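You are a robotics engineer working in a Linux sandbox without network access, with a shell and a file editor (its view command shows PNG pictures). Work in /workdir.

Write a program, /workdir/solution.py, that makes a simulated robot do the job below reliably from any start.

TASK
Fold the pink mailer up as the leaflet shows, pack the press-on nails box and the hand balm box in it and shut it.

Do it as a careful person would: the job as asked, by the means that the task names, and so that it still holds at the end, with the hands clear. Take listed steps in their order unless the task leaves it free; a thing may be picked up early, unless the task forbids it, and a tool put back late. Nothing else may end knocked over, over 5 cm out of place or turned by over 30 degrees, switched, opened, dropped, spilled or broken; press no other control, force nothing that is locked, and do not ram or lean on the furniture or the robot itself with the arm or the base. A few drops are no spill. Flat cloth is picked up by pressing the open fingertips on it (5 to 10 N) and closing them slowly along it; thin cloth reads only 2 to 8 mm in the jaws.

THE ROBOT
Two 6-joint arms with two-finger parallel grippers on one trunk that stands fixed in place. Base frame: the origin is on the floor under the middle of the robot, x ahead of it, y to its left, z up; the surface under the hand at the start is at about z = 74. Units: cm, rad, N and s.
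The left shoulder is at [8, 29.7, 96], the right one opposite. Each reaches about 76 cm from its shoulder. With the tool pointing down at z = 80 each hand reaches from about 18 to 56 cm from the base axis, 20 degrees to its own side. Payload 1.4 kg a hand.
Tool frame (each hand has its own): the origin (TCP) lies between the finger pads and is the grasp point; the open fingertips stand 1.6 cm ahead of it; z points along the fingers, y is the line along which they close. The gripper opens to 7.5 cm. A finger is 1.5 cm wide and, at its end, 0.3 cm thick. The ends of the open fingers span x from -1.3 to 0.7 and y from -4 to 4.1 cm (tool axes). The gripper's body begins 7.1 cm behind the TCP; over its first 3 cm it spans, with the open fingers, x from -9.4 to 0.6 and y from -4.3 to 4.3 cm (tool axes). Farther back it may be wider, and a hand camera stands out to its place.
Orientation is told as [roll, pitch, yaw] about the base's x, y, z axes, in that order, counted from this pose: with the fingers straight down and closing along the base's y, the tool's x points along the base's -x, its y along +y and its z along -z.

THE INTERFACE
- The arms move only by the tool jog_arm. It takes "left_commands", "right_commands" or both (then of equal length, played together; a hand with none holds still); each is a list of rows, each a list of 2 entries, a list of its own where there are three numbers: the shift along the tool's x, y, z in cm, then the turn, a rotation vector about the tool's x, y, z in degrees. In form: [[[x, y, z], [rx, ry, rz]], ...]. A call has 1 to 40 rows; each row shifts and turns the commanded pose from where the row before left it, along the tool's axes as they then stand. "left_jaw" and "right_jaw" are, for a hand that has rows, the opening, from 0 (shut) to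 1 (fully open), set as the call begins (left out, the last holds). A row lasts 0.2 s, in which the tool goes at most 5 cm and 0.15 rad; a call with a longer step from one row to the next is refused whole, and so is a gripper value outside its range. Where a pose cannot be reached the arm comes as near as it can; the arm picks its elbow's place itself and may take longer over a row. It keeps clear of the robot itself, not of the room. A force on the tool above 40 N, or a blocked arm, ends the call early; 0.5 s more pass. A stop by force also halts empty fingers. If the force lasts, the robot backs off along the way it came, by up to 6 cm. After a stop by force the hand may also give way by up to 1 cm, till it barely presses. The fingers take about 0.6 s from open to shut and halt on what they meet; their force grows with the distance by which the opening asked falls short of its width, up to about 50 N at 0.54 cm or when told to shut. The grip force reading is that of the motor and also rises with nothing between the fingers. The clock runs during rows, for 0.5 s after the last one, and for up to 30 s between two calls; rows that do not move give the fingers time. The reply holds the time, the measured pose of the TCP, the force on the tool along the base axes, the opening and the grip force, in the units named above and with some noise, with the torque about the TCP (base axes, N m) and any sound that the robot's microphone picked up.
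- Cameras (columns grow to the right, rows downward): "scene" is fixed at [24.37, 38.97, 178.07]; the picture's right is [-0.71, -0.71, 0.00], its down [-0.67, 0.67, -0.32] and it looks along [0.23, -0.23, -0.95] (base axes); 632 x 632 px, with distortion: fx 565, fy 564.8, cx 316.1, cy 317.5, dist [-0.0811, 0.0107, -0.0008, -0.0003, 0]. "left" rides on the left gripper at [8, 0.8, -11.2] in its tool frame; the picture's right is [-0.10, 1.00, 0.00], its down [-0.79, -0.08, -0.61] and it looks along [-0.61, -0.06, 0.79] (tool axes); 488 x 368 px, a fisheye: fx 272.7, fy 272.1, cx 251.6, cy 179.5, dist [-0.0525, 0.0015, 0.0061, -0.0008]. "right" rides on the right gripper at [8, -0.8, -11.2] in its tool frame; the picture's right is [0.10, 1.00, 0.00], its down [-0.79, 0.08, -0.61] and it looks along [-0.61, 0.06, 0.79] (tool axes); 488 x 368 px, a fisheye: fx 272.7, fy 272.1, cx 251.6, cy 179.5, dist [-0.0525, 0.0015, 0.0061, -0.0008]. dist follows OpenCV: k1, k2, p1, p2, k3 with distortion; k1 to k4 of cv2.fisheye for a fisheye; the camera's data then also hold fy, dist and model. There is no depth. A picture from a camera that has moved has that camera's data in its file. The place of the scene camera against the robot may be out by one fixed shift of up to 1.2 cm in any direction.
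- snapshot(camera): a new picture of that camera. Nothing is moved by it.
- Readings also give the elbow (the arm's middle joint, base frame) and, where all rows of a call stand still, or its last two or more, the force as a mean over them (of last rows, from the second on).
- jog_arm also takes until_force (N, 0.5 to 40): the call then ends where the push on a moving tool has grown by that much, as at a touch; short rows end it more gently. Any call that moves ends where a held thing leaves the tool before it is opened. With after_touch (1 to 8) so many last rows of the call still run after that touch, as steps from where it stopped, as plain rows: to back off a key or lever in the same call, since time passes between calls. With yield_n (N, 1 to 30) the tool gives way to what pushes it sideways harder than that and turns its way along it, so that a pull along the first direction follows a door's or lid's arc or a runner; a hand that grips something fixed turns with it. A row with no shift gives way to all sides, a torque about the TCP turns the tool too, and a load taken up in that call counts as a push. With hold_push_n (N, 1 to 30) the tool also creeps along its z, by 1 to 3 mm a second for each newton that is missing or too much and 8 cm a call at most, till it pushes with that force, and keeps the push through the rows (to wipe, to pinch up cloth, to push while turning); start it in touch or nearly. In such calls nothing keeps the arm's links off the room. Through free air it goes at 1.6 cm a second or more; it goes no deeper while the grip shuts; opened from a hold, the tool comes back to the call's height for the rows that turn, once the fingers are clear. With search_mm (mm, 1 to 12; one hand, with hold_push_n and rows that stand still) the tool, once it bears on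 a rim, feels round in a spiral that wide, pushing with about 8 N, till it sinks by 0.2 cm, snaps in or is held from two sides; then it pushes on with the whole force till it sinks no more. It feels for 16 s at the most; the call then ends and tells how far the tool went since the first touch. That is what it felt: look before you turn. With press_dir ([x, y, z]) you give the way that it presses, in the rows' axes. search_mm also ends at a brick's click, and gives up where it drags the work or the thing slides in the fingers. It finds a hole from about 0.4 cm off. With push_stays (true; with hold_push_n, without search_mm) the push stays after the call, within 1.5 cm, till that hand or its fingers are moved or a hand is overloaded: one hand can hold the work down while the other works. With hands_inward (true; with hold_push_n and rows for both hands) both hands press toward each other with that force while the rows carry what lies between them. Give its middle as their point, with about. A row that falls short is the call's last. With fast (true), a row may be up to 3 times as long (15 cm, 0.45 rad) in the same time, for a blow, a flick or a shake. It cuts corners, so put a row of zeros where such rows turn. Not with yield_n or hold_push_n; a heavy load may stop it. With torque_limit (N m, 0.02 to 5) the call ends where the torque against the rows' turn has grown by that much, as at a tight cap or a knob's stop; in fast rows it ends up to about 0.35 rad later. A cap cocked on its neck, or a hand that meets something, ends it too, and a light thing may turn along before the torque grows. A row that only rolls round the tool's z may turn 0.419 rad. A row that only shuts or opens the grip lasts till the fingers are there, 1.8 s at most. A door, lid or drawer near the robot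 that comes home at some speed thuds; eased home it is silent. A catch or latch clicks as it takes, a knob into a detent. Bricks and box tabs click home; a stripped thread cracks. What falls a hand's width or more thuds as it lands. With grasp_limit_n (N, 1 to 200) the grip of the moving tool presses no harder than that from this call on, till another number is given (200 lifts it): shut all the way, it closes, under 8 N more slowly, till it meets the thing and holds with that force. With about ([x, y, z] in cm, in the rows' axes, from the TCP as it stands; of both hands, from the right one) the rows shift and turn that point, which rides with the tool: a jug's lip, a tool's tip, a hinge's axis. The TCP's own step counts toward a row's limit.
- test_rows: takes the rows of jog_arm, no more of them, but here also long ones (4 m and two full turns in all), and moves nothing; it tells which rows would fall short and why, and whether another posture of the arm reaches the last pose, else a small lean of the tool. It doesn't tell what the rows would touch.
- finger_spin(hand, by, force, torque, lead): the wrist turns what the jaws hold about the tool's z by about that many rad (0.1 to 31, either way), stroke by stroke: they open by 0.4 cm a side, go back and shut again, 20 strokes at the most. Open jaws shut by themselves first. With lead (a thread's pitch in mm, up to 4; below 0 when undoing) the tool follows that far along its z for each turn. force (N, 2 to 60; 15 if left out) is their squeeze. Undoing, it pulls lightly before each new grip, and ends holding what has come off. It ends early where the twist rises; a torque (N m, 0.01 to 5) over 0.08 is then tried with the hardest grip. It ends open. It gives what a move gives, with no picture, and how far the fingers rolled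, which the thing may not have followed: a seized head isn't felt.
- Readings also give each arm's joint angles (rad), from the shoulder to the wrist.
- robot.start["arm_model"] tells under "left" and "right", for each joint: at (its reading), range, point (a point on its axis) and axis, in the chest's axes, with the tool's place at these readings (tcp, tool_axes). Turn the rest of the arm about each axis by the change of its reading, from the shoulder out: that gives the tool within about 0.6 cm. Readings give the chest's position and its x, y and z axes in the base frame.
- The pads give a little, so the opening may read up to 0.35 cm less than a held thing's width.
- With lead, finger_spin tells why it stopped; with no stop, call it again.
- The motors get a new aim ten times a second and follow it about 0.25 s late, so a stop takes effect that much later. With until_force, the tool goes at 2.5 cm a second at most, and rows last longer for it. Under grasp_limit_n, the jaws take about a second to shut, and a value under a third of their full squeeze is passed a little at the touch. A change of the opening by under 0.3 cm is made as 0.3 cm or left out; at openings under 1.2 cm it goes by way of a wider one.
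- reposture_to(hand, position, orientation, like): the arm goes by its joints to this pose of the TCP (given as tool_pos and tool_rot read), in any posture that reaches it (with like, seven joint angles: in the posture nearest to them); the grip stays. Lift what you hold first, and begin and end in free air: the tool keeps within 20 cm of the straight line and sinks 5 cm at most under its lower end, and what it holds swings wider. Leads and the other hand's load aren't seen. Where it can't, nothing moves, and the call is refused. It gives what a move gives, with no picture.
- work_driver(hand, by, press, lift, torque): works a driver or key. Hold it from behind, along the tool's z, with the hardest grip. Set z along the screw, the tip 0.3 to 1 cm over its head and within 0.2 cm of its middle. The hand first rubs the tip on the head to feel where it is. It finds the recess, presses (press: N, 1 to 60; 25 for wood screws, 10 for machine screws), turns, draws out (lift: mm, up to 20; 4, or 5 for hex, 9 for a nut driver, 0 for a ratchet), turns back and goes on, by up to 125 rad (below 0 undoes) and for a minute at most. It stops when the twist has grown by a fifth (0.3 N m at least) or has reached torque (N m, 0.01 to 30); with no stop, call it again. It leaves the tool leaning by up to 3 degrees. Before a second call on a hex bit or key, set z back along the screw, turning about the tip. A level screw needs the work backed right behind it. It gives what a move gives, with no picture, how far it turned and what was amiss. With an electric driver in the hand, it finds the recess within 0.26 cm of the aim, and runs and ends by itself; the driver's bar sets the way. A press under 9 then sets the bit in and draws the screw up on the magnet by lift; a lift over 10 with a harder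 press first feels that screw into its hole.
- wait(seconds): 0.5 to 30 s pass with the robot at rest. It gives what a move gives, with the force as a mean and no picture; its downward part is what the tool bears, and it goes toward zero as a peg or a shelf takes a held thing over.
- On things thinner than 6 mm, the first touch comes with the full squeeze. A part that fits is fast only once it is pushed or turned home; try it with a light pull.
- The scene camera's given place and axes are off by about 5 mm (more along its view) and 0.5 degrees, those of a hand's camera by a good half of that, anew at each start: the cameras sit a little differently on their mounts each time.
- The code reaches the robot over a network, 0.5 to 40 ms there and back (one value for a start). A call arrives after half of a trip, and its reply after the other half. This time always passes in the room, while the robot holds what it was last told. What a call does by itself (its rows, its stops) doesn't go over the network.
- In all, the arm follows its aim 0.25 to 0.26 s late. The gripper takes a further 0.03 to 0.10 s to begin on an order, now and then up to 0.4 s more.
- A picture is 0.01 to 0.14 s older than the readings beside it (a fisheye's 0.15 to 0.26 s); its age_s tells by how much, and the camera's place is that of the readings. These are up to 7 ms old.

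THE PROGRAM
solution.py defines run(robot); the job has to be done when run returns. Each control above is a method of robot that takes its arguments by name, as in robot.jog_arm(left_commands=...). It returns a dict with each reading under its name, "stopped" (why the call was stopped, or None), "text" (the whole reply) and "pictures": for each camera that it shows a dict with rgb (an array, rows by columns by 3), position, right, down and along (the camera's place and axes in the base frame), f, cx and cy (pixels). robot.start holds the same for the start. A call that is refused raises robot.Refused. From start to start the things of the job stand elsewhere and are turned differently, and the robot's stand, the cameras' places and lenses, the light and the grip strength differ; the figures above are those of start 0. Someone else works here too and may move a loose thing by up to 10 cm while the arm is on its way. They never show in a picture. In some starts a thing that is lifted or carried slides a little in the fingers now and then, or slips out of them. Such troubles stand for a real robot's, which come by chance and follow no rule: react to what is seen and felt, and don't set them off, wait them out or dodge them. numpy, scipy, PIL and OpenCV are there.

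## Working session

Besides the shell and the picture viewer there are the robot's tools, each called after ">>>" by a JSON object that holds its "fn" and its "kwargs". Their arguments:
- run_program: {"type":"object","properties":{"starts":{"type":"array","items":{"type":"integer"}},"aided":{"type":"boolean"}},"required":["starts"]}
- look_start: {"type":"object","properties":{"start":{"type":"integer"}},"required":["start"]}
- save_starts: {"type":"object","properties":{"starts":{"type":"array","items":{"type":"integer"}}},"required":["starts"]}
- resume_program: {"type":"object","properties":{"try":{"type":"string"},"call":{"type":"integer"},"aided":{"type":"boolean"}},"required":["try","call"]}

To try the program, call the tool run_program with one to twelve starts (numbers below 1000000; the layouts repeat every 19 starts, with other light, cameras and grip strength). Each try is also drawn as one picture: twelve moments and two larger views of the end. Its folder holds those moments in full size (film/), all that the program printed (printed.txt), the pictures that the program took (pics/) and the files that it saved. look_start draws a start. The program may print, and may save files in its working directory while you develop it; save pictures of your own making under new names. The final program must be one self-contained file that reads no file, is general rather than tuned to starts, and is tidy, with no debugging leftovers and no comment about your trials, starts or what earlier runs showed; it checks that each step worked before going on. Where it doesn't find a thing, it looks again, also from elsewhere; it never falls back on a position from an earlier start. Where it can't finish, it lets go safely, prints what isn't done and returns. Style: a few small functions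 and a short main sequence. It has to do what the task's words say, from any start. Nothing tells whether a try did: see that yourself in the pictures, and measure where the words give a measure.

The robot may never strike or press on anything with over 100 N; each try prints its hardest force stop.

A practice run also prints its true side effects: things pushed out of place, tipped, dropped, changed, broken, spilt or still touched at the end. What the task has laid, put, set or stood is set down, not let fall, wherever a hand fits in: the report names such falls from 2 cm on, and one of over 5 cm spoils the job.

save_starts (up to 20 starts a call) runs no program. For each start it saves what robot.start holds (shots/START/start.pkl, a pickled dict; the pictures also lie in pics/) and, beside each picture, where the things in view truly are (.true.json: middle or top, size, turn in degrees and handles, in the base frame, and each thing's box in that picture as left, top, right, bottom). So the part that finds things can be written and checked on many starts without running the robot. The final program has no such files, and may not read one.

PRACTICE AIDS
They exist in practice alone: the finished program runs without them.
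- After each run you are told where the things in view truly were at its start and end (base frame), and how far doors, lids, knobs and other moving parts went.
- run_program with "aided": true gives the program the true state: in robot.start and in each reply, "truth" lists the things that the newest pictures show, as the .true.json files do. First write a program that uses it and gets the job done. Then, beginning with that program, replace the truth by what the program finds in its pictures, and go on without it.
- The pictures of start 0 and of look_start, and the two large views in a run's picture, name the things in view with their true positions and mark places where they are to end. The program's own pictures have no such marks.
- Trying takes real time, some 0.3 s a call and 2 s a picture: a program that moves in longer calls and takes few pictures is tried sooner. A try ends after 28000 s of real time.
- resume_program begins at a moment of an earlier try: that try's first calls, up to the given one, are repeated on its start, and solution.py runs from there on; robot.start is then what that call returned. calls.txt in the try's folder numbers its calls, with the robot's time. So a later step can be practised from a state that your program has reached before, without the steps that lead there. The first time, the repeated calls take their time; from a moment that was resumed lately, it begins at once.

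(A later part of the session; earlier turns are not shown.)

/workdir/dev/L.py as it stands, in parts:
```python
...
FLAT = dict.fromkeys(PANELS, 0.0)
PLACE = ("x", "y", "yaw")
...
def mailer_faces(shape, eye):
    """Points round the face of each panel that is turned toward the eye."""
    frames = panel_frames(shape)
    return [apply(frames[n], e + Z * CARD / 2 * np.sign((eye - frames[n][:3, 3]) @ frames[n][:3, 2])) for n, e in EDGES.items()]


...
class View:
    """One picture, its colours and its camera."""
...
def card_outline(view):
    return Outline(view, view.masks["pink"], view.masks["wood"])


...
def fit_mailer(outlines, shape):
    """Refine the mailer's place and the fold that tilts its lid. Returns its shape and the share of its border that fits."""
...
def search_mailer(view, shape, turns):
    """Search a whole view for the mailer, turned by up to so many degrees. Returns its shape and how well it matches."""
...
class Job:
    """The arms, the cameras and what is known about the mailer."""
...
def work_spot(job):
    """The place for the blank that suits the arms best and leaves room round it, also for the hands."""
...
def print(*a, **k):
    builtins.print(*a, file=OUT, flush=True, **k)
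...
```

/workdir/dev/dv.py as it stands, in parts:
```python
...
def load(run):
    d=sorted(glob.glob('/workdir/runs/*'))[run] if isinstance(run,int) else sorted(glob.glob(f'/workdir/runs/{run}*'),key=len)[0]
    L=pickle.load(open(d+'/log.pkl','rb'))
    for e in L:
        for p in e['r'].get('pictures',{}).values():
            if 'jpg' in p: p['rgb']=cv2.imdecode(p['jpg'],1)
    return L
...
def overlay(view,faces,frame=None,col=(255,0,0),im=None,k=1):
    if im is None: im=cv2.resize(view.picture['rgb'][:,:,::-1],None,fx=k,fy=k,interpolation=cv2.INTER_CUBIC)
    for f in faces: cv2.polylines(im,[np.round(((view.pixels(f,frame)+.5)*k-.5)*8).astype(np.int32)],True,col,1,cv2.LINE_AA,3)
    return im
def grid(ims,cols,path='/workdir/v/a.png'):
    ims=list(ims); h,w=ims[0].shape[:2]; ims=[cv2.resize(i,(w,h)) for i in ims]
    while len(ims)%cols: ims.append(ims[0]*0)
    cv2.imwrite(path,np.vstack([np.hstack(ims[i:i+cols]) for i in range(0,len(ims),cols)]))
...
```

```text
truly, parts that move: pink mailer front wall turns from 90 (shut) to 0 (open) degrees: 0 at the start, 0 to 159.8 on the way, 89.3 at the end; pink mailer left front ear turns from 90 (shut) to 0 (open) degrees: -0 at the start, -74.5 to 172 on the way, 89.7 at the end; pink mailer right front ear turns from 90 (shut) to 0 (open) degrees: -0 at the start, -74.5 to 172 on the way, 89.5 at the end; pink mailer left outer wall turns from 90 (shut) to 0 (open) degrees: -0 at the start, -0.1 to 90.7 on the way, 89.6 at the end; pink mailer right outer wall turns from 90 (shut) to 0 (open) degrees: -0 at the start, -0 to 90.8 on the way, 89.6 at the end; pink mailer left wall top turns from 90 (shut) to 0 (open) degrees: 0 at the start, -0.7 to 98.6 on the way, 82.1 at the end; pink mailer back wall turns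 from 90 (shut) to 0 (open) degrees: -0 at the start, -0.1 to 91.3 on the way, 91 at the end; pink mailer right wall top turns from 90 (shut) to 0 (open) degrees: 0 at the start, -0.5 to 98.2 on the way, 80.8 at the end
The mailer is folded, packed and shut.

start 109: the program ran to its end; ended at 656 s after 507 calls; force stops 0; side effects: none; picture: runs/076_start109/film.png
truly, at the start (base frame, cm): pink mailer middle [40.3, 29.8, 74.1], turned -68.0 degrees; press-on nails box middle [62.0, -13.9, 75.6], turned 97.0 degrees; pink mailer inside top [40.7, 30.0, 74.3], turned -68.0 degrees; hand balm box middle [52.7, -15.1, 75.6], turned 97.0 degrees; guest towel middle [33.6, -34.0, 76.1], its own corners [[29.2, -29.2, 74.3], [35.2, -35.5, 74.6], [41.5, -44.0, 74.6], [38.8, -23.4, 74.5]], 35% lying open; pink mailer front wall middle [32.4, 26.6, 74.1], turned to 0.0 degrees (shut 90.0, open 0.0); pink mailer right front ear middle [36.7, 16.0, 74.1], turned to -0.0 degrees (shut 90.0, open 0.0); pink mailer left front ear middle [28.2, 37.3, 74.1], turned to -0.0 degrees (shut 90.0, open 0.0); pink mailer right outer wall middle [44.8, 18.5, 74.1], turned to -0.0 degrees (shut 90.0, open 0.0); pink mailer left outer wall middle [35.7, 41.2, 74.1], turned to -0.0 degrees (shut 90.0, open 0.0); pink mailer right wall top middle [46.1, 15.4, 74.1], turned to 0.0 degrees (shut 90.0, open 0.0); pink mailer back wall middle [48.2, 33.0, 74.1], turned to -0.0 degrees (shut 90.0, open 0.0); pink mailer left wall top middle [34.5, 44.2, 74.1], turned to 0.0 degrees (shut 90.0, open 0.0); pink mailer right inner wall middle [47.2, 12.5, 74.1], turned to 0.0 degrees (shut 90.0, open 0.0); pink mailer right back ear middle [52.4, 22.3, 74.1],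 turned to 0.0 degrees (shut 90.0, open 0.0); pink mailer left inner wall middle [33.3, 47.1, 74.1], turned to 0.0 degrees (shut 90.0, open 0.0)
truly, at the end (base frame, cm): pink mailer left wall top middle [37.4, 24.2, 80.0], turned to 81.1 degrees (shut 90.0, open 0.0); pink mailer right wall top middle [37.7, 6.2, 80.0], turned to 81.0 degrees (shut 90.0, open 0.0); pink mailer left outer wall middle [37.4, 24.5, 77.1], turned to 89.6 degrees (shut 90.0, open 0.0); pink mailer right outer wall middle [37.7, 5.9, 77.1], turned to 89.6 degrees (shut 90.0, open 0.0); pink mailer left inner wall middle [37.4, 23.8, 77.2], turned to 98.1 degrees (shut 90.0, open 0.0); pink mailer right inner wall middle [37.7, 6.6, 77.2], turned to 98.2 degrees (shut 90.0, open 0.0); pink mailer front wall middle [31.8, 15.1, 77.0], turned to 89.3 degrees (shut 90.0, open 0.0); pink mailer tuck flap middle [32.1, 15.1, 76.9], turned to 88.2 degrees (shut 90.0, open 0.0); pink mailer lid middle [37.6, 15.2, 79.7], turned to 91.3 degrees (shut 90.0, open 0.0); pink mailer back wall middle [43.1, 15.3, 77.1], turned to 91.1 degrees (shut 90.0, open 0.0); order board middle [57.5, -14.5, 74.4], turned 97.0 degrees; guest towel middle [33.6, -34.0, 76.1], its own corners [[29.2, -29.2, 74.3], [35.2, -35.5, 74.6], [41.5, -44.0, 74.6], [38.8, -23.4, 74.5]], 35% lying open
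truly, parts that move: pink mailer front wall turns from 90 (shut) to 0 (open) degrees: 0 at the start, 0 to 160.5 on the way, 89.3 at the end; pink mailer right front ear turns from 90 (shut) to 0 (open) degrees: -0 at the start, -76.6 to 172 on the way, 89.5 at the end; pink mailer left front ear turns from 90 (shut) to 0 (open) degrees: -0 at the start, -76.6 to 172 on the way, 89.5 at the end; pink mailer right outer wall turns from 90 (shut) to 0 (open) degrees: -0 at the start, -0.4 to 91.1 on the way, 89.6 at the end; pink mailer left outer wall turns from 90 (shut) to 0 (open) degrees: -0 at the start, -0.4 to 90.8 on the way, 89.6 at the end; pink mailer right wall top turns from 90 (shut) to 0 (open) degrees: 0 at the start, -0.7 to 98.9 on the way, 81 at the end; pink mailer back wall turns from 90 (shut) to 0 (open) degrees: -0 at the start, -0 to 91.3 on the way, 91.1 at the end; pink mailer left wall top turns from 90 (shut) to 0 (open) degrees: 0 at the start, -0.5 to 98.9 on the way, 81.1 at the end
The mailer is folded, packed and shut.

start 110: the program ran to its end; ended at 642 s after 509 calls; force stops 0; side effects: none; picture: runs/076_start110/film.png
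truly, at the start (base frame, cm): pink mailer middle [30.2, 20.7, 74.1], turned -66.0 degrees; press-on nails box middle [40.7, -21.2, 75.6], turned 86.0 degrees; pink mailer inside top [30.6, 20.9, 74.3], turned -66.0 degrees; hand balm box middle [31.5, -20.6, 75.6], turned 86.0 degrees; pink mailer back wall middle [38.0, 24.2, 74.1], turned to -0.0 degrees (shut 90.0, open 0.0); pink mailer right back ear middle [42.6, 13.7, 74.1], turned to 0.0 degrees (shut 90.0, open 0.0); pink mailer right outer wall middle [35.2, 9.5, 74.1], turned to -0.0 degrees (shut 90.0, open 0.0); order board middle [36.2, -20.9, 74.4], turned 86.0 degrees; pink mailer front wall middle [22.4, 17.2, 74.1], turned to 0.0 degrees (shut 90.0, open 0.0); pink mailer right wall top middle [36.6, 6.6, 74.1], turned to 0.0 degrees (shut 90.0, open 0.0); pink mailer lid middle [45.7, 27.6, 74.1], turned to -0.0 degrees (shut 90.0, open 0.0); pink mailer right inner wall middle [37.9, 3.7, 74.1], turned to 0.0 degrees (shut 90.0, open 0.0); pink mailer right front ear middle [27.3, 6.8, 74.1], turned to -0.0 degrees (shut 90.0, open 0.0); pink mailer left back ear middle [33.2, 34.6, 74.1], turned to 0.0 degrees (shut 90.0, open 0.0); pink mailer right lid wing middle [50.0, 18.3, 74.1], turned to 0.0 degrees (shut 90.0, open 0.0); pink mailer left outer wall middle [25.2, 31.9, 74.1], turned to -0.0 degrees (shut 90.0, open 0.0)
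truly, at the end (base frame, cm): pink mailer middle [36.1, 14.0, 74.1], turned -91.0 degrees; pink mailer left wall top middle [36.3, 23.0, 80.0], turned to 81.8 degrees (shut 90.0, open 0.0); pink mailer right wall top middle [35.8, 5.0, 80.0], turned to 81.4 degrees (shut 90.0, open 0.0); pink mailer left outer wall middle [36.3, 23.4, 77.1], turned to 89.6 degrees (shut 90.0, open 0.0); pink mailer left inner wall middle [36.3, 22.7, 77.2], turned to 97.4 degrees (shut 90.0, open 0.0); pink mailer right outer wall middle [35.8, 4.7, 77.1], turned to 89.6 degrees (shut 90.0, open 0.0); pink mailer right inner wall middle [35.9, 5.4, 77.2], turned to 97.9 degrees (shut 90.0, open 0.0); pink mailer right lid wing middle [35.9, 6.2, 77.6], turned to 99.5 degrees (shut 90.0, open 0.0); pink mailer lid middle [36.1, 14.0, 79.7], turned to 91.5 degrees (shut 90.0, open 0.0); pink mailer front wall middle [30.4, 14.2, 77.0], turned to 89.4 degrees (shut 90.0, open 0.0); pink mailer tuck flap middle [30.7, 14.2, 76.9], turned to 88.1 degrees (shut 90.0, open 0.0); order board middle [36.2, -20.9, 74.4], turned 86.0 degrees; pink mailer back wall middle [41.7, 13.9, 77.1], turned to 91.0 degrees (shut 90.0, open 0.0); staff t-shirt middle [30.6, 68.8, 79.0], its own corners (two of the hem, then the upper outer ends) [[34.9, 78.8, 74.6], [33.1, 75.5, 74.5], [26.6, 78.5, 77.5], [28.1, 78.5, 74.8]], the middle of its top edge [28.4, 63.0, 82.2], 12% lying open; wash tub middle [30.0, 68.5, 78.0], turned 0.0 degrees; guest towel middle [23.6, -44.0, 76.1], its own corners [[19.2, -39.2, 74.3], [25.2, -45.5, 74.6], [31.5, -54.0, 74.6], [28.8, -33.4, 74.5]], 35% lying open
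truly, parts that move: pink mailer back wall turns from 90 (shut) to 0 (open) degrees: -0 at the start, -0.1 to 91.3 on the way, 91 at the end; pink mailer right back ear turns from 90 (shut) to 0 (open) degrees: 0 at the start, 0 to 172 on the way, 89.5 at the end; pink mailer right outer wall turns from 90 (shut) to 0 (open) degrees: -0 at the start, -0.1 to 90.6 on the way, 89.6 at the end; pink mailer front wall turns from 90 (shut) to 0 (open) degrees: 0 at the start, 0 to 160.4 on the way, 89.4 at the end; pink mailer right wall top turns from 90 (shut) to 0 (open) degrees: 0 at the start, -0.5 to 97.9 on the way, 81.4 at the end; pink mailer lid turns from 90 (shut) to 0 (open) degrees: -0 at the start, -14.4 to 91.5 on the way, 91.5 at the end; pink mailer right inner wall turns from 90 (shut) to 0 (open) degrees: 0 at the start, 0 to 107.7 on the way, 97.9 at the end; pink mailer right front ear turns from 90 (shut) to 0 (open) degrees: -0 at the start, -76.5 to 172 on the way, 89.6 at the end
The mailer is folded, packed and shut.

start 111: the program ran to its end; ended at 478 s after 390 calls; force stops 1, the hardest at 40 N; side effects: none; picture: runs/076_start111/film.png
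truly, at the start (base frame, cm): pink mailer middle [33.1, 16.2, 74.1], turned -129.0 degrees; press-on nails box middle [60.0, -24.6, 75.6], turned -6.0 degrees; pink mailer inside top [33.4, 15.9, 74.3], turned -129.0 degrees; hand balm box middle [61.0, -15.4, 75.6], turned -6.0 degrees; guest towel middle [28.6, -44.0, 76.1], its own corners [[24.2, -39.2, 74.3], [30.2, -45.5, 74.6], [36.5, -54.0, 74.6], [33.8, -33.4, 74.5]], 35% lying open; pink mailer right outer wall middle [25.4, 6.7, 74.1], turned to -0.0 degrees (shut 90.0, open 0.0); pink mailer back wall middle [39.8, 10.8, 74.1], turned to -0.0 degrees (shut 90.0, open 0.0); pink mailer front wall middle [26.5, 21.5, 74.1], turned to 0.0 degrees (shut 90.0, open 0.0); pink mailer right back ear middle [32.4, 2.0, 74.1], turned to 0.0 degrees (shut 90.0, open 0.0); pink mailer right front ear middle [19.3, 12.6, 74.1], turned to -0.0 degrees (shut 90.0, open 0.0); pink mailer right wall top middle [23.4, 4.1, 74.1], turned to 0.0 degrees (shut 90.0, open 0.0); pink mailer right inner wall middle [21.4, 1.7, 74.1], turned to 0.0 degrees (shut 90.0, open 0.0); pink mailer left outer wall middle [40.8, 25.7, 74.1], turned to -0.0 degrees (shut 90.0, open 0.0); pink mailer lid middle [46.3, 5.5, 74.1], turned to -0.0 degrees (shut 90.0, open 0.0); pink mailer left back ear middle [46.9, 19.8, 74.1], turned to 0.0 degrees (shut 90.0, open 0.0); pink mailer left front ear middle [33.8, 30.4, 74.1], turned to -0.0 degrees (shut 90.0, open 0.0)
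truly, at the end (base frame, cm): pink mailer middle [41.7, 13.7, 79.8], turned -86.0 degrees; press-on nails box middle [46.4, 14.3, 75.2], turned 95.0 degrees; pink mailer inside top [41.9, 13.7, 79.4], turned -86.0 degrees; hand balm box middle [61.0, -15.4, 75.6], turned -6.0 degrees; pink mailer right outer wall middle [45.4, 4.6, 79.8], turned to 89.6 degrees (shut 90.0, open 0.0); pink mailer right inner wall middle [45.4, 5.3, 79.8], turned to 98.6 degrees (shut 90.0, open 0.0); pink mailer left outer wall middle [44.0, 23.3, 79.8], turned to 89.6 degrees (shut 90.0, open 0.0); pink mailer front wall middle [44.5, 13.9, 85.5], turned to 89.4 degrees (shut 90.0, open 0.0); pink mailer left wall top middle [46.9, 23.1, 79.9], turned to 81.3 degrees (shut 90.0, open 0.0); pink mailer right lid wing middle [53.9, 4.3, 74.2], turned to -0.1 degrees (shut 90.0, open 0.0); staff t-shirt middle [35.6, 68.8, 79.0], its own corners (two of the hem, then the upper outer ends) [[39.9, 78.8, 74.6], [38.1, 75.5, 74.5], [31.6, 78.5, 77.5], [33.1, 78.5, 74.8]], the middle of its top edge [33.4, 63.0, 82.2], 12% lying open; order board middle [60.5, -20.2, 74.4], turned -6.0 degrees; wash tub middle [35.0, 68.5, 78.0], turned 0.0 degrees; pink mailer left lid wing middle [52.4, 24.9, 74.2], turned to 0.0 degrees (shut 90.0, open 0.0); pink mailer back wall middle [44.7, 13.9, 74.1], turned to 89.4 degrees (shut 90.0, open 0.0); pink mailer lid middle [53.1, 14.6, 74.2], turned to 0.4 degrees (shut 90.0, open 0.0)
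truly, parts that move: pink mailer right outer wall turns from 90 (shut) to 0 (open) degrees: -0 at the start, -0.1 to 90.9 on the way, 89.6 at the end; pink mailer back wall turns from 90 (shut) to 0 (open) degrees: -0 at the start, -0 to 89.4 on the way, 89.4 at the end; pink mailer front wall turns from 90 (shut) to 0 (open) degrees: 0 at the start, 0 to 160.6 on the way, 89.4 at the end; pink mailer right back ear turns from 90 (shut) to 0 (open) degrees: 0 at the start, 0 to 172 on the way, 89.5 at the end; pink mailer right front ear turns from 90 (shut) to 0 (open) degrees: -0 at the start, -77.1 to 172 on the way, 89.5 at the end; pink mailer right wall top turns from 90 (shut) to 0 (open) degrees: 0 at the start, 0 to 98.5 on the way, 80.6 at the end; pink mailer right inner wall turns from 90 (shut) to 0 (open) degrees: 0 at the start, 0 to 108.4 on the way, 98.6 at the end; pink mailer left outer wall turns from 90 (shut) to 0 (open) degrees: -0 at the start, -0.4 to 91 on the way, 89.6 at the end
The mailer is not packed, not shut: the press-on nails box was not found.

start 112: the program ran to its end; ended at 735 s after 569 calls; force stops 0; side effects: none; picture: runs/076_start112/film.png
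truly, at the start (base frame, cm): pink mailer middle [38.6, 9.8, 74.1], turned -62.0 degrees; press-on nails box middle [60.5, -25.1, 75.6], turned -84.0 degrees; pink mailer inside top [39.0, 10.0, 74.3], turned -62.0 degrees; hand balm box middle [69.8, -24.2, 75.6], turned -84.0 degrees; guest towel middle [33.6, -49.0, 76.1], its own corners [[29.2, -44.2, 74.3], [35.2, -50.5, 74.6], [41.5, -59.0, 74.6], [38.8, -38.4, 74.5]], 35% lying open; pink mailer front wall middle [31.1, 5.7, 74.1], turned to 0.0 degrees (shut 90.0, open 0.0); pink mailer left front ear middle [25.8, 15.9, 74.1], turned to -0.0 degrees (shut 90.0, open 0.0); pink mailer left outer wall middle [32.8, 20.6, 74.1], turned to -0.0 degrees (shut 90.0, open 0.0); pink mailer left wall top middle [31.3, 23.4, 74.1], turned to 0.0 degrees (shut 90.0, open 0.0); pink mailer left inner wall middle [29.8, 26.2, 74.1], turned to 0.0 degrees (shut 90.0, open 0.0); pink mailer left back ear middle [40.6, 23.9, 74.1], turned to 0.0 degrees (shut 90.0, open 0.0); pink mailer back wall middle [46.2, 13.8, 74.1], turned to -0.0 degrees (shut 90.0, open 0.0); pink mailer right front ear middle [36.7, -4.3, 74.1], turned to -0.0 degrees (shut 90.0, open 0.0); pink mailer right outer wall middle [44.4, -1.0, 74.1], turned to -0.0 degrees (shut 90.0, open 0.0); pink mailer right wall top middle [46.0, -3.9, 74.1], turned to 0.0 degrees (shut 90.0, open 0.0); pink mailer right back ear middle [51.5, 3.7, 74.1], turned to 0.0 degrees (shut 90.0, open 0.0)
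truly, at the end (base frame, cm): pink mailer middle [33.4, 14.2, 74.1], turned -90.0 degrees; pink mailer left wall top middle [33.4, 23.2, 80.0], turned to 82.1 degrees (shut 90.0, open 0.0); pink mailer right wall top middle [33.5, 5.2, 80.0], turned to 81.6 degrees (shut 90.0, open 0.0); pink mailer left outer wall middle [33.4, 23.5, 77.1], turned to 89.6 degrees (shut 90.0, open 0.0); pink mailer left inner wall middle [33.4, 22.8, 77.2], turned to 97.1 degrees (shut 90.0, open 0.0); pink mailer right outer wall middle [33.5, 4.8, 77.1], turned to 89.6 degrees (shut 90.0, open 0.0); pink mailer right inner wall middle [33.5, 5.6, 77.2], turned to 97.6 degrees (shut 90.0, open 0.0); pink mailer lid middle [33.5, 14.2, 79.7], turned to 91.2 degrees (shut 90.0, open 0.0); pink mailer front wall middle [27.7, 14.2, 77.0], turned to 89.2 degrees (shut 90.0, open 0.0); pink mailer tuck flap middle [28.0, 14.2, 76.9], turned to 88.4 degrees (shut 90.0, open 0.0); pink mailer back wall middle [39.0, 14.2, 77.1], turned to 91.2 degrees (shut 90.0, open 0.0); staff t-shirt middle [40.6, 63.8, 79.0], its own corners (two of the hem, then the upper outer ends) [[44.9, 73.8, 74.6], [43.1, 70.5, 74.5], [36.6, 73.5, 77.5], [38.1, 73.5, 74.8]], the middle of its top edge [38.4, 58.0, 82.2], 12% lying open; wash tub middle [40.0, 63.5, 78.0], turned 0.0 degrees; order board middle [64.9, -24.7, 74.4], turned -84.0 degrees
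truly, parts that move: pink mailer front wall turns from 90 (shut) to 0 (open) degrees: 0 at the start, 0 to 160.9 on the way, 89.2 at the end; pink mailer left front ear turns from 90 (shut) to 0 (open) degrees: -0 at the start, -78 to 172 on the way, 89.5 at the end; pink mailer left outer wall turns from 90 (shut) to 0 (open) degrees: -0 at the start, -0.1 to 90.8 on the way, 89.6 at the end; pink mailer left wall top turns from 90 (shut) to 0 (open) degrees: 0 at the start, 0 to 98.7 on the way, 82.1 at the end; pink mailer left inner wall turns from 90 (shut) to 0 (open) degrees: 0 at the start, 0 to 106.8 on the way, 97.1 at the end; pink mailer left back ear turns from 90 (shut) to 0 (open) degrees: 0 at the start, 0 to 172 on the way, 89.5 at the end; pink mailer back wall turns from 90 (shut) to 0 (open) degrees: -0 at the start, -0 to 91.3 on the way, 91.2 at the end; pink mailer right front ear turns from 90 (shut) to 0 (open) degrees: -0 at the start, -78 to 172 on the way, 89.5 at the end
The mailer is folded, packed and shut.

start 100: the program ran to its end; ended at 633 s after 497 calls; force stops 0; side effects: none; picture: runs/076_start100/film.png
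truly, at the start (base frame, cm): pink mailer middle [22.4, 12.5, 74.1], turned -80.0 degrees; press-on nails box middle [55.6, -18.8, 75.6], turned -180.0 degrees; pink mailer inside top [22.8, 12.6, 74.3], turned -80.0 degrees; hand balm box middle [55.7, -28.1, 75.6], turned -180.0 degrees; pink mailer back wall middle [30.9, 14.1, 74.1], turned to -0.0 degrees (shut 90.0, open 0.0); pink mailer right back ear middle [32.7, 2.7, 74.1], turned to 0.0 degrees (shut 90.0, open 0.0); pink mailer lid middle [39.1, 15.5, 74.1], turned to -0.0 degrees (shut 90.0, open 0.0); guest towel middle [23.6, -44.0, 76.1], its own corners [[19.2, -39.2, 74.3], [25.2, -45.5, 74.6], [31.5, -54.0, 74.6], [28.8, -33.4, 74.5]], 35% lying open; pink mailer right lid wing middle [41.0, 5.4, 74.1], turned to 0.0 degrees (shut 90.0, open 0.0); pink mailer right outer wall middle [24.6, 0.5, 74.1], turned to -0.0 degrees (shut 90.0, open 0.0); pink mailer left back ear middle [28.7, 25.3, 74.1], turned to 0.0 degrees (shut 90.0, open 0.0); pink mailer right wall top middle [25.2, -2.7, 74.1], turned to 0.0 degrees (shut 90.0, open 0.0); pink mailer left lid wing middle [37.4, 25.7, 74.1], turned to 0.0 degrees (shut 90.0, open 0.0); pink mailer tuck flap middle [47.0, 17.0, 74.1], turned to -0.0 degrees (shut 90.0, open 0.0); pink mailer right inner wall middle [25.7, -5.8, 74.1], turned to 0.0 degrees (shut 90.0, open 0.0); pink mailer front wall middle [14.0, 11.0, 74.1], turned to 0.0 degrees (shut 90.0, open 0.0)
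truly, at the end (base frame, cm): pink mailer left wall top middle [35.9, 22.3, 80.0], turned to 81.1 degrees (shut 90.0, open 0.0); pink mailer right wall top middle [35.8, 4.3, 80.0], turned to 82.0 degrees (shut 90.0, open 0.0); pink mailer left outer wall middle [35.9, 22.6, 77.1], turned to 89.6 degrees (shut 90.0, open 0.0); pink mailer left inner wall middle [35.9, 21.9, 77.2], turned to 98.1 degrees (shut 90.0, open 0.0); pink mailer right outer wall middle [35.8, 3.9, 77.1], turned to 89.6 degrees (shut 90.0, open 0.0); pink mailer right inner wall middle [35.8, 4.6, 77.2], turned to 97.2 degrees (shut 90.0, open 0.0); pink mailer right lid wing middle [35.8, 5.4, 77.6], turned to 99.6 degrees (shut 90.0, open 0.0); pink mailer front wall middle [30.2, 13.3, 77.0], turned to 89.2 degrees (shut 90.0, open 0.0); pink mailer tuck flap middle [30.5, 13.3, 76.9], turned to 88.4 degrees (shut 90.0, open 0.0); pink mailer lid middle [35.9, 13.3, 79.7], turned to 91.2 degrees (shut 90.0, open 0.0); pink mailer back wall middle [41.4, 13.2, 77.1], turned to 91.2 degrees (shut 90.0, open 0.0); order board middle [55.7, -23.3, 74.4], turned -180.0 degrees; staff t-shirt middle [30.6, 68.8, 79.0], its own corners (two of the hem, then the upper outer ends) [[34.9, 78.8, 74.6], [33.1, 75.5, 74.5], [26.6, 78.5, 77.5], [28.1, 78.5, 74.8]], the middle of its top edge [28.4, 63.0, 82.2], 12% lying open; wash tub middle [30.0, 68.5, 78.0], turned 0.0 degrees; guest towel middle [23.6, -44.0, 76.1], its own corners [[19.2, -39.2, 74.3], [25.2, -45.5, 74.6], [31.5, -54.0, 74.6], [28.8, -33.4, 74.5]], 35% lying open
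truly, parts that move: pink mailer back wall turns from 90 (shut) to 0 (open) degrees: -0 at the start, -0 to 91.3 on the way, 91.2 at the end; pink mailer right back ear turns from 90 (shut) to 0 (open) degrees: 0 at the start, 0 to 172 on the way, 89.5 at the end; pink mailer lid turns from 90 (shut) to 0 (open) degrees: -0 at the start, -13.5 to 91.2 on the way, 91.2 at the end; pink mailer right lid wing turns from 90 (shut) to 0 (open) degrees: 0 at the start, -0.4 to 172 on the way, 99.6 at the end; pink mailer right outer wall turns from 90 (shut) to 0 (open) degrees: -0 at the start, -0.1 to 90.7 on the way, 89.6 at the end; pink mailer left back ear turns from 90 (shut) to 0 (open) degrees: 0 at the start, 0 to 172 on the way, 89.5 at the end; pink mailer right wall top turns from 90 (shut) to 0 (open) degrees: 0 at the start, -0.1 to 98.2 on the way, 82 at the end; pink mailer left lid wing turns from 90 (shut) to 0 (open) degrees: 0 at the start, 0 to 172 on the way, 99.9 at the end
The mailer is folded, packed and shut.
```

View /workdir/runs/076_start105/film.png

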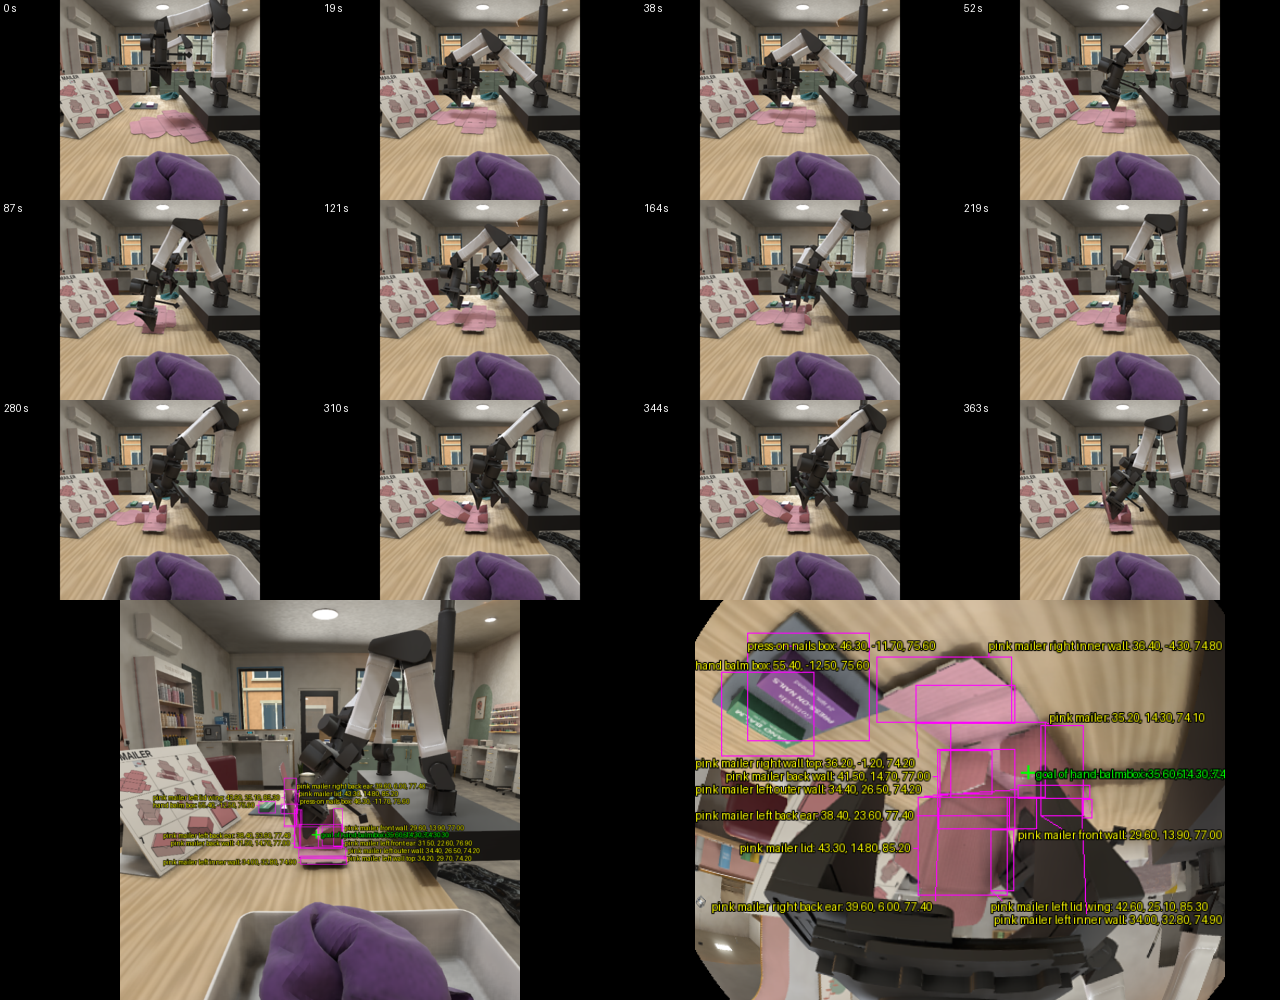

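```bash
cd /workdir; ls runs/076_start105 runs/076_start105/pics | tr '\n' ' '; echo; ls runs/076_start111/pics | tail -32 | tr '\n' ' '; ls runs/076_start111/film | tr '\n' ' '
```

```text
runs/076_start105: calls.txt film film.png pics printed.txt solution.py  runs/076_start105/pics: 000_left.json 000_left.png 000_right.json 000_right.png 000_scene.json 000_scene.png 003_scene.json 003_scene.png 004_scene.json 004_scene.png 008_scene.json 008_scene.png 012_scene.json 012_scene.png 016_scene.json 016_scene.png 020_scene.json 020_scene.png 024_scene.json 024_scene.png 028_scene.json 028_scene.png 030_left.json 030_left.png 031_right.json 031_right.png 034_left.json 034_left.png 035_right.json 035_right.png 037_left.json 037_left.png 038_right.json 038_right.png 039_scene.json 039_scene.png 043_right.json 043_right.png 055_left.json 055_left.png 066_left.json 066_left.png 076_scene.json 076_scene.png 077_left.json 077_left.png 078_right.json 078_right.png 082_left.json 082_left.png 093_left.json 093_left.png 104_left.json 104_left.png 114_scene.json 114_scene.png 115_left.json 115_left.png 116_right.json 116_right.png 142_scene.json 142_scene.png 143_left.json 143_left.png 144_right.json 144_right.png 169_scene.json 169_scene.png 170_left.json 170_left.png 171_right.json 171_right.png 196_scene.json 196_scene.png 197_left.json 197_left.png 198_right.json 198_right.png 221_scene.json 221_scene.png 222_left.json 222_left.png 223_right.json 223_right.png 246_scene.json 246_scene.png 247_left.json 247_left.png 248_right.json 248_right.png 266_scene.json 266_scene.png 267_left.json 267_left.png 268_right.json 268_right.png 281_scene.json 281_scene.png 282_right.json 282_right.png 290_scene.json 290_scene.png 291_left.json 291_left.png 292_right.json 292_right.png 305_scene.json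 305_scene.png 306_right.json 306_right.png 
382_scene.json 382_scene.png 386_right.json 386_right.png 390_scene.json 390_scene.png 391_left.json 391_left.png 398_scene.json 398_scene.png 399_left.json 399_left.png 400_right.json 400_right.png 401_right.json 401_right.png 404_scene.json 404_scene.png 405_right.json 405_right.png 408_scene.json 408_scene.png 409_right.json 409_right.png 412_scene.json 412_scene.png 413_right.json 413_right.png 416_scene.json 416_scene.png 417_right.json 417_right.png 00_0s.png 01_25s.png 02_68s.png 03_116s.png 04_178s.png 05_257s.png 06_309s.png 07_362s.png 08_408s.png 09_430s.png 10_460s.png 11_478s.png 
```

```bash
cd /workdir/dev; cat >> dv.py <<'E'
def pic(run, name):
    p=json.load(open(f'/workdir/runs/{run}/pics/{name}.json')); p['rgb']=cv2.imread(f'/workdir/runs/{run}/pics/{name}.png')[:,:,::-1].copy(); return p
E
cat ../runs/076_start105/pics/008_scene.json | tr -d ' \n' | cut -c1-500; echo; cat > t.py <<'E'
from dv import *
ims=[]; sh=dict(FLAT,x=0,y=0,yaw=-90)
for n in (3,8,12,16,20,24,28,39):
    v=View(pic('076_start105',f'{n:03d}_scene'))
    s,score=search_mailer(v,{**sh,'yaw':-90},180); sh,share=fit_mailer([card_outline(v)],s)
    print(n,[round(sh[k],1) for k in PLACE],round(score,2),round(share,2))
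    if n==3:
        job=Job.__new__(Job); job.shape=sh; job.eyes=type('E',(),{'look':staticmethod(lambda c:v)})(); print('spot',work_spot(job))
    ims.append(overlay(v,mailer_faces(sh,v.frame[:3,3]))[60:480,160:580])
grid([cv2.resize(i,(330,330),interpolation=cv2.INTER_AREA) for i in ims[:3]+ims[6:7]],4)
E
python3 t.py
```

```text
{"position":[34.82,93.9,104.84],"right":[-1.0,0.0023,0.0],"down":[0.0005,0.2398,-0.9708],"along":[-0.0022,-0.9708,-0.2398],"f":439.4,"cx":316.1,"cy":317.5,"fy":439.2,"dist":[-0.0811,0.0107,-0.0008,-0.0003,0],"model":"radial","age_s":0.135}

3 [np.float64(23.3), np.float64(21.1), np.float64(-73.6)] 0.99 0.69
spot (37, 11, -87)
8 [np.float64(33.8), np.float64(16.2), np.float64(-96.2)] 0.99 0.7
12 [np.float64(36.1), np.float64(13.4), np.float64(-96.6)] 0.99 0.69
16 [np.float64(36.3), np.float64(13.0), np.float64(-95.9)] 0.99 0.7
20 [np.float64(36.4), np.float64(12.8), np.float64(-95.2)] 1.0 0.69
24 [np.float64(36.5), np.float64(12.7), np.float64(-94.8)] 1.0 0.7
28 [np.float64(36.5), np.float64(12.6), np.float64(-94.6)] 1.0 0.7
39 [np.float64(36.4), np.float64(12.7), np.float64(-94.8)] 0.98 0.73
```

View /workdir/v/a.png

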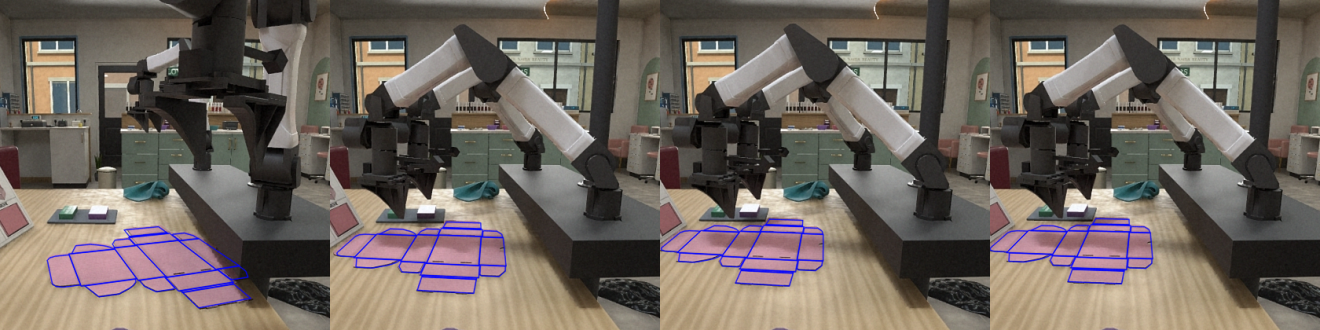

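>>> {"fn": "save_starts", "kwargs": {"starts": [200,201,202,203,204,205,206,207,208,209,210,211,212,213,214,215,216,217,218,219]}}

```text
shots/200: start.pkl, pics/000_scene.true.json, pics/000_right.true.json, pics/000_left.true.json
shots/201: start.pkl, pics/000_scene.true.json, pics/000_right.true.json, pics/000_left.true.json
shots/202: start.pkl, pics/000_scene.true.json, pics/000_right.true.json, pics/000_left.true.json
shots/203: start.pkl, pics/000_scene.true.json, pics/000_right.true.json, pics/000_left.true.json
shots/204: start.pkl, pics/000_scene.true.json, pics/000_right.true.json, pics/000_left.true.json
shots/205: start.pkl, pics/000_scene.true.json, pics/000_right.true.json, pics/000_left.true.json
shots/206: start.pkl, pics/000_scene.true.json, pics/000_right.true.json, pics/000_left.true.json
shots/207: start.pkl, pics/000_scene.true.json, pics/000_right.true.json, pics/000_left.true.json
shots/208: start.pkl, pics/000_scene.true.json, pics/000_right.true.json, pics/000_left.true.json
shots/209: start.pkl, pics/000_scene.true.json, pics/000_right.true.json, pics/000_left.true.json
shots/210: start.pkl, pics/000_scene.true.json, pics/000_right.true.json, pics/000_left.true.json
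shots/211: start.pkl, pics/000_scene.true.json, pics/000_right.true.json, pics/000_left.true.json
shots/212: start.pkl, pics/000_scene.true.json, pics/000_right.true.json, pics/000_left.true.json
shots/213: start.pkl, pics/000_scene.true.json, pics/000_right.true.json, pics/000_left.true.json
shots/214: start.pkl, pics/000_scene.true.json, pics/000_right.true.json, pics/000_left.true.json
shots/215: start.pkl, pics/000_scene.true.json, pics/000_right.true.json, pics/000_left.true.json
shots/216: start.pkl, pics/000_scene.true.json, pics/000_right.true.json, pics/000_left.true.json
shots/217: start.pkl, pics/000_scene.true.json, pics/000_right.true.json, pics/000_left.true.json
shots/218: start.pkl, pics/000_scene.true.json, pics/000_right.true.json, pics/000_left.true.json
shots/219: start.pkl, pics/000_scene.true.json, pics/000_right.true.json, pics/000_left.true.json
```

```bash
cd /workdir/dev; cat > cams.py <<'E'
import json,glob,sys,re
seen={}
for f in glob.glob('/workdir/runs/*/pics/000_scene.json'): seen[int(re.search(r'start(\d+)',f)[1])]=json.load(open(f))
import pickle
for f in glob.glob('/workdir/shots/*/start.pkl'): seen[int(f.split('/')[-2])]=pickle.load(open(f,'rb'))['pictures']['scene']
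lo=int(sys.argv[1]); hi=int(sys.argv[2])
print('; '.join(f"{n}: "+" ".join(f"{x:.0f}" for x in p['position'])+f" {p['along'][2]:.2f} f{p['f']:.0f}" for n,p in sorted(seen.items()) if lo<=n<=hi))
E
python3 cams.py 0 999
```

```text
0: 24 39 178 -0.95 f565; 1: 18 -34 178 -0.88 f536; 2: 21 20 215 -0.98 f644; 3: 15 -15 183 -0.97 f537; 4: 17 37 202 -0.91 f766; 5: 20 -16 184 -0.96 f539; 6: 9 -20 177 -0.91 f597; 7: 29 -10 174 -0.98 f584; 8: 24 -38 176 -0.92 f570; 9: 5 3 182 -0.95 f490; 10: 38 72 152 -0.76 f473; 11: 2 -27 177 -0.89 f652; 12: 20 -25 177 -0.89 f633; 13: 10 -26 174 -0.89 f562; 14: 36 37 180 -0.97 f562; 15: 21 34 174 -0.95 f518; 16: 25 49 164 -0.84 f588; 17: 31 64 149 -0.71 f511; 18: 9 -3 182 -0.95 f485; 96: 28 31 176 -0.93 f560; 98: 12 -18 215 -0.96 f766; 100: 24 -19 184 -0.97 f541; 103: 21 -20 180 -0.96 f535; 105: 35 94 105 -0.24 f439; 107: 14 25 212 -0.96 f624; 109: 20 19 218 -0.98 f663; 110: 22 -11 176 -0.98 f528; 111: 27 19 180 -0.96 f600; 112: 18 24 214 -0.95 f632; 200: 4 -13 179 -0.89 f540; 201: 7 62 138 -0.66 f548; 202: 35 33 175 -0.95 f561; 203: 18 -6 182 -0.99 f537; 204: 7 37 211 -0.94 f690; 205: 18 -23 179 -0.95 f596; 206: 24 -22 182 -0.94 f564; 207: 21 -37 182 -0.87 f591; 208: -6 -29 211 -0.88 f766; 209: 26 31 181 -0.97 f589; 210: 29 70 145 -0.67 f590; 211: 28 35 177 -0.95 f523; 212: 24 -38 176 -0.88 f656; 213: 33 20 178 -0.95 f592; 214: 19 -38 179 -0.90 f554; 215: 14 -30 176 -0.90 f576; 216: 33 52 153 -0.77 f540; 217: 13 -18 178 -0.94 f582; 218: 9 -21 181 -0.90 f661; 219: 10 0 182 -0.98 f539
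```

>>> {"fn": "save_starts", "kwargs": {"starts": [29,48,67,86,124,143,162,181,238,257,24,43,62,81,119,138,32,51,70,105]}}

```text
shots/29: start.pkl, pics/000_scene.true.json, pics/000_right.true.json, pics/000_left.true.json
shots/48: start.pkl, pics/000_scene.true.json, pics/000_right.true.json, pics/000_left.true.json
shots/67: start.pkl, pics/000_scene.true.json, pics/000_right.true.json, pics/000_left.true.json
shots/86: start.pkl, pics/000_scene.true.json, pics/000_right.true.json, pics/000_left.true.json
shots/124: start.pkl, pics/000_scene.true.json, pics/000_right.true.json, pics/000_left.true.json
shots/143: start.pkl, pics/000_scene.true.json, pics/000_right.true.json, pics/000_left.true.json
shots/162: start.pkl, pics/000_scene.true.json, pics/000_right.true.json, pics/000_left.true.json
shots/181: start.pkl, pics/000_scene.true.json, pics/000_right.true.json, pics/000_left.true.json
shots/238: start.pkl, pics/000_scene.true.json, pics/000_right.true.json, pics/000_left.true.json
shots/257: start.pkl, pics/000_scene.true.json, pics/000_right.true.json, pics/000_left.true.json
shots/24: start.pkl, pics/000_scene.true.json, pics/000_right.true.json, pics/000_left.true.json
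shots/43: start.pkl, pics/000_scene.true.json, pics/000_right.true.json, pics/000_left.true.json
shots/62: start.pkl, pics/000_scene.true.json, pics/000_right.true.json, pics/000_left.true.json
shots/81: start.pkl, pics/000_scene.true.json, pics/000_right.true.json, pics/000_left.true.json
shots/119: start.pkl, pics/000_scene.true.json, pics/000_right.true.json, pics/000_left.true.json
shots/138: start.pkl, pics/000_scene.true.json, pics/000_right.true.json, pics/000_left.true.json
shots/32: start.pkl, pics/000_scene.true.json, pics/000_right.true.json, pics/000_left.true.json
shots/51: start.pkl, pics/000_scene.true.json, pics/000_right.true.json, pics/000_left.true.json
shots/70: start.pkl, pics/000_scene.true.json, pics/000_right.true.json, pics/000_left.true.json
shots/105: start.pkl, pics/000_scene.true.json, pics/000_right.true.json, pics/000_left.true.json
```

>>> {"fn": "save_starts", "kwargs": {"starts": [50001,50002,50003,50004,50005,50006,50007,50008,50009,50010,50011,50012,50013,50014,50015,50016,50017,50018,50019,50020]}}

```text
shots/50001: start.pkl, pics/000_scene.true.json, pics/000_right.true.json, pics/000_left.true.json
shots/50002: start.pkl, pics/000_scene.true.json, pics/000_right.true.json, pics/000_left.true.json
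shots/50003: start.pkl, pics/000_scene.true.json, pics/000_right.true.json, pics/000_left.true.json
shots/50004: start.pkl, pics/000_scene.true.json, pics/000_right.true.json, pics/000_left.true.json
shots/50005: start.pkl, pics/000_scene.true.json, pics/000_right.true.json, pics/000_left.true.json
shots/50006: start.pkl, pics/000_scene.true.json, pics/000_right.true.json, pics/000_left.true.json
shots/50007: start.pkl, pics/000_scene.true.json, pics/000_right.true.json, pics/000_left.true.json
shots/50008: start.pkl, pics/000_scene.true.json, pics/000_right.true.json, pics/000_left.true.json
shots/50009: start.pkl, pics/000_scene.true.json, pics/000_right.true.json, pics/000_left.true.json
shots/50010: start.pkl, pics/000_scene.true.json, pics/000_right.true.json, pics/000_left.true.json
shots/50011: start.pkl, pics/000_scene.true.json, pics/000_right.true.json, pics/000_left.true.json
shots/50012: start.pkl, pics/000_scene.true.json, pics/000_right.true.json, pics/000_left.true.json
shots/50013: start.pkl, pics/000_scene.true.json, pics/000_right.true.json, pics/000_left.true.json
shots/50014: start.pkl, pics/000_scene.true.json, pics/000_right.true.json, pics/000_left.true.json
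shots/50015: start.pkl, pics/000_scene.true.json, pics/000_right.true.json, pics/000_left.true.json
shots/50016: start.pkl, pics/000_scene.true.json, pics/000_right.true.json, pics/000_left.true.json
shots/50017: start.pkl, pics/000_scene.true.json, pics/000_right.true.json, pics/000_left.true.json
shots/50018: start.pkl, pics/000_scene.true.json, pics/000_right.true.json, pics/000_left.true.json
shots/50019: start.pkl, pics/000_scene.true.json, pics/000_right.true.json, pics/000_left.true.json
shots/50020: start.pkl, pics/000_scene.true.json, pics/000_right.true.json, pics/000_left.true.json
```

```bash
cd /workdir/dev; python3 cams.py 0 999999 | tr ';' '\n' | awk '$5>-0.8' | tr '\n' ';'; ls ../shots | wc -l; grep -n . ../runs/076_start111/calls.txt | sed -n '383,400p' | cut -d: -f2 | tr '\n' ';'; cat > t.py <<'E'
from dv import *
ims=[cv2.resize(pic('076_start111',n)['rgb'][:,:,::-1],(420,320),interpolation=cv2.INTER_AREA) for n in ('386_right','390_scene','391_left','398_scene','399_left','400_right')]
grid(ims,3)
E
python3 t.py
```

```text
 10: 38 72 152 -0.76 f473; 17: 31 64 149 -0.71 f511; 48: 41 83 137 -0.63 f458; 67: 36 79 143 -0.67 f459; 70: 6 59 153 -0.77 f550; 105: 35 94 105 -0.24 f439; 124: 17 79 141 -0.69 f456; 181: 40 80 141 -0.66 f462; 201: 7 62 138 -0.66 f548; 210: 29 70 145 -0.67 f590; 216: 33 52 153 -0.77 f540; 238: 36 76 147 -0.72 f465; 257: 22 132 197 -0.68 f766; 50015: 33 66 134 -0.59 f497;79
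383 470.3 s snapshot;384 471.1 s jog_arm;385 472.0 s jog_arm;386 473.6 s jog_arm;387 474.3 s jog_arm;388 475.2 s jog_arm;389 476.8 s jog_arm;390 477.6 s reposture_to;
```

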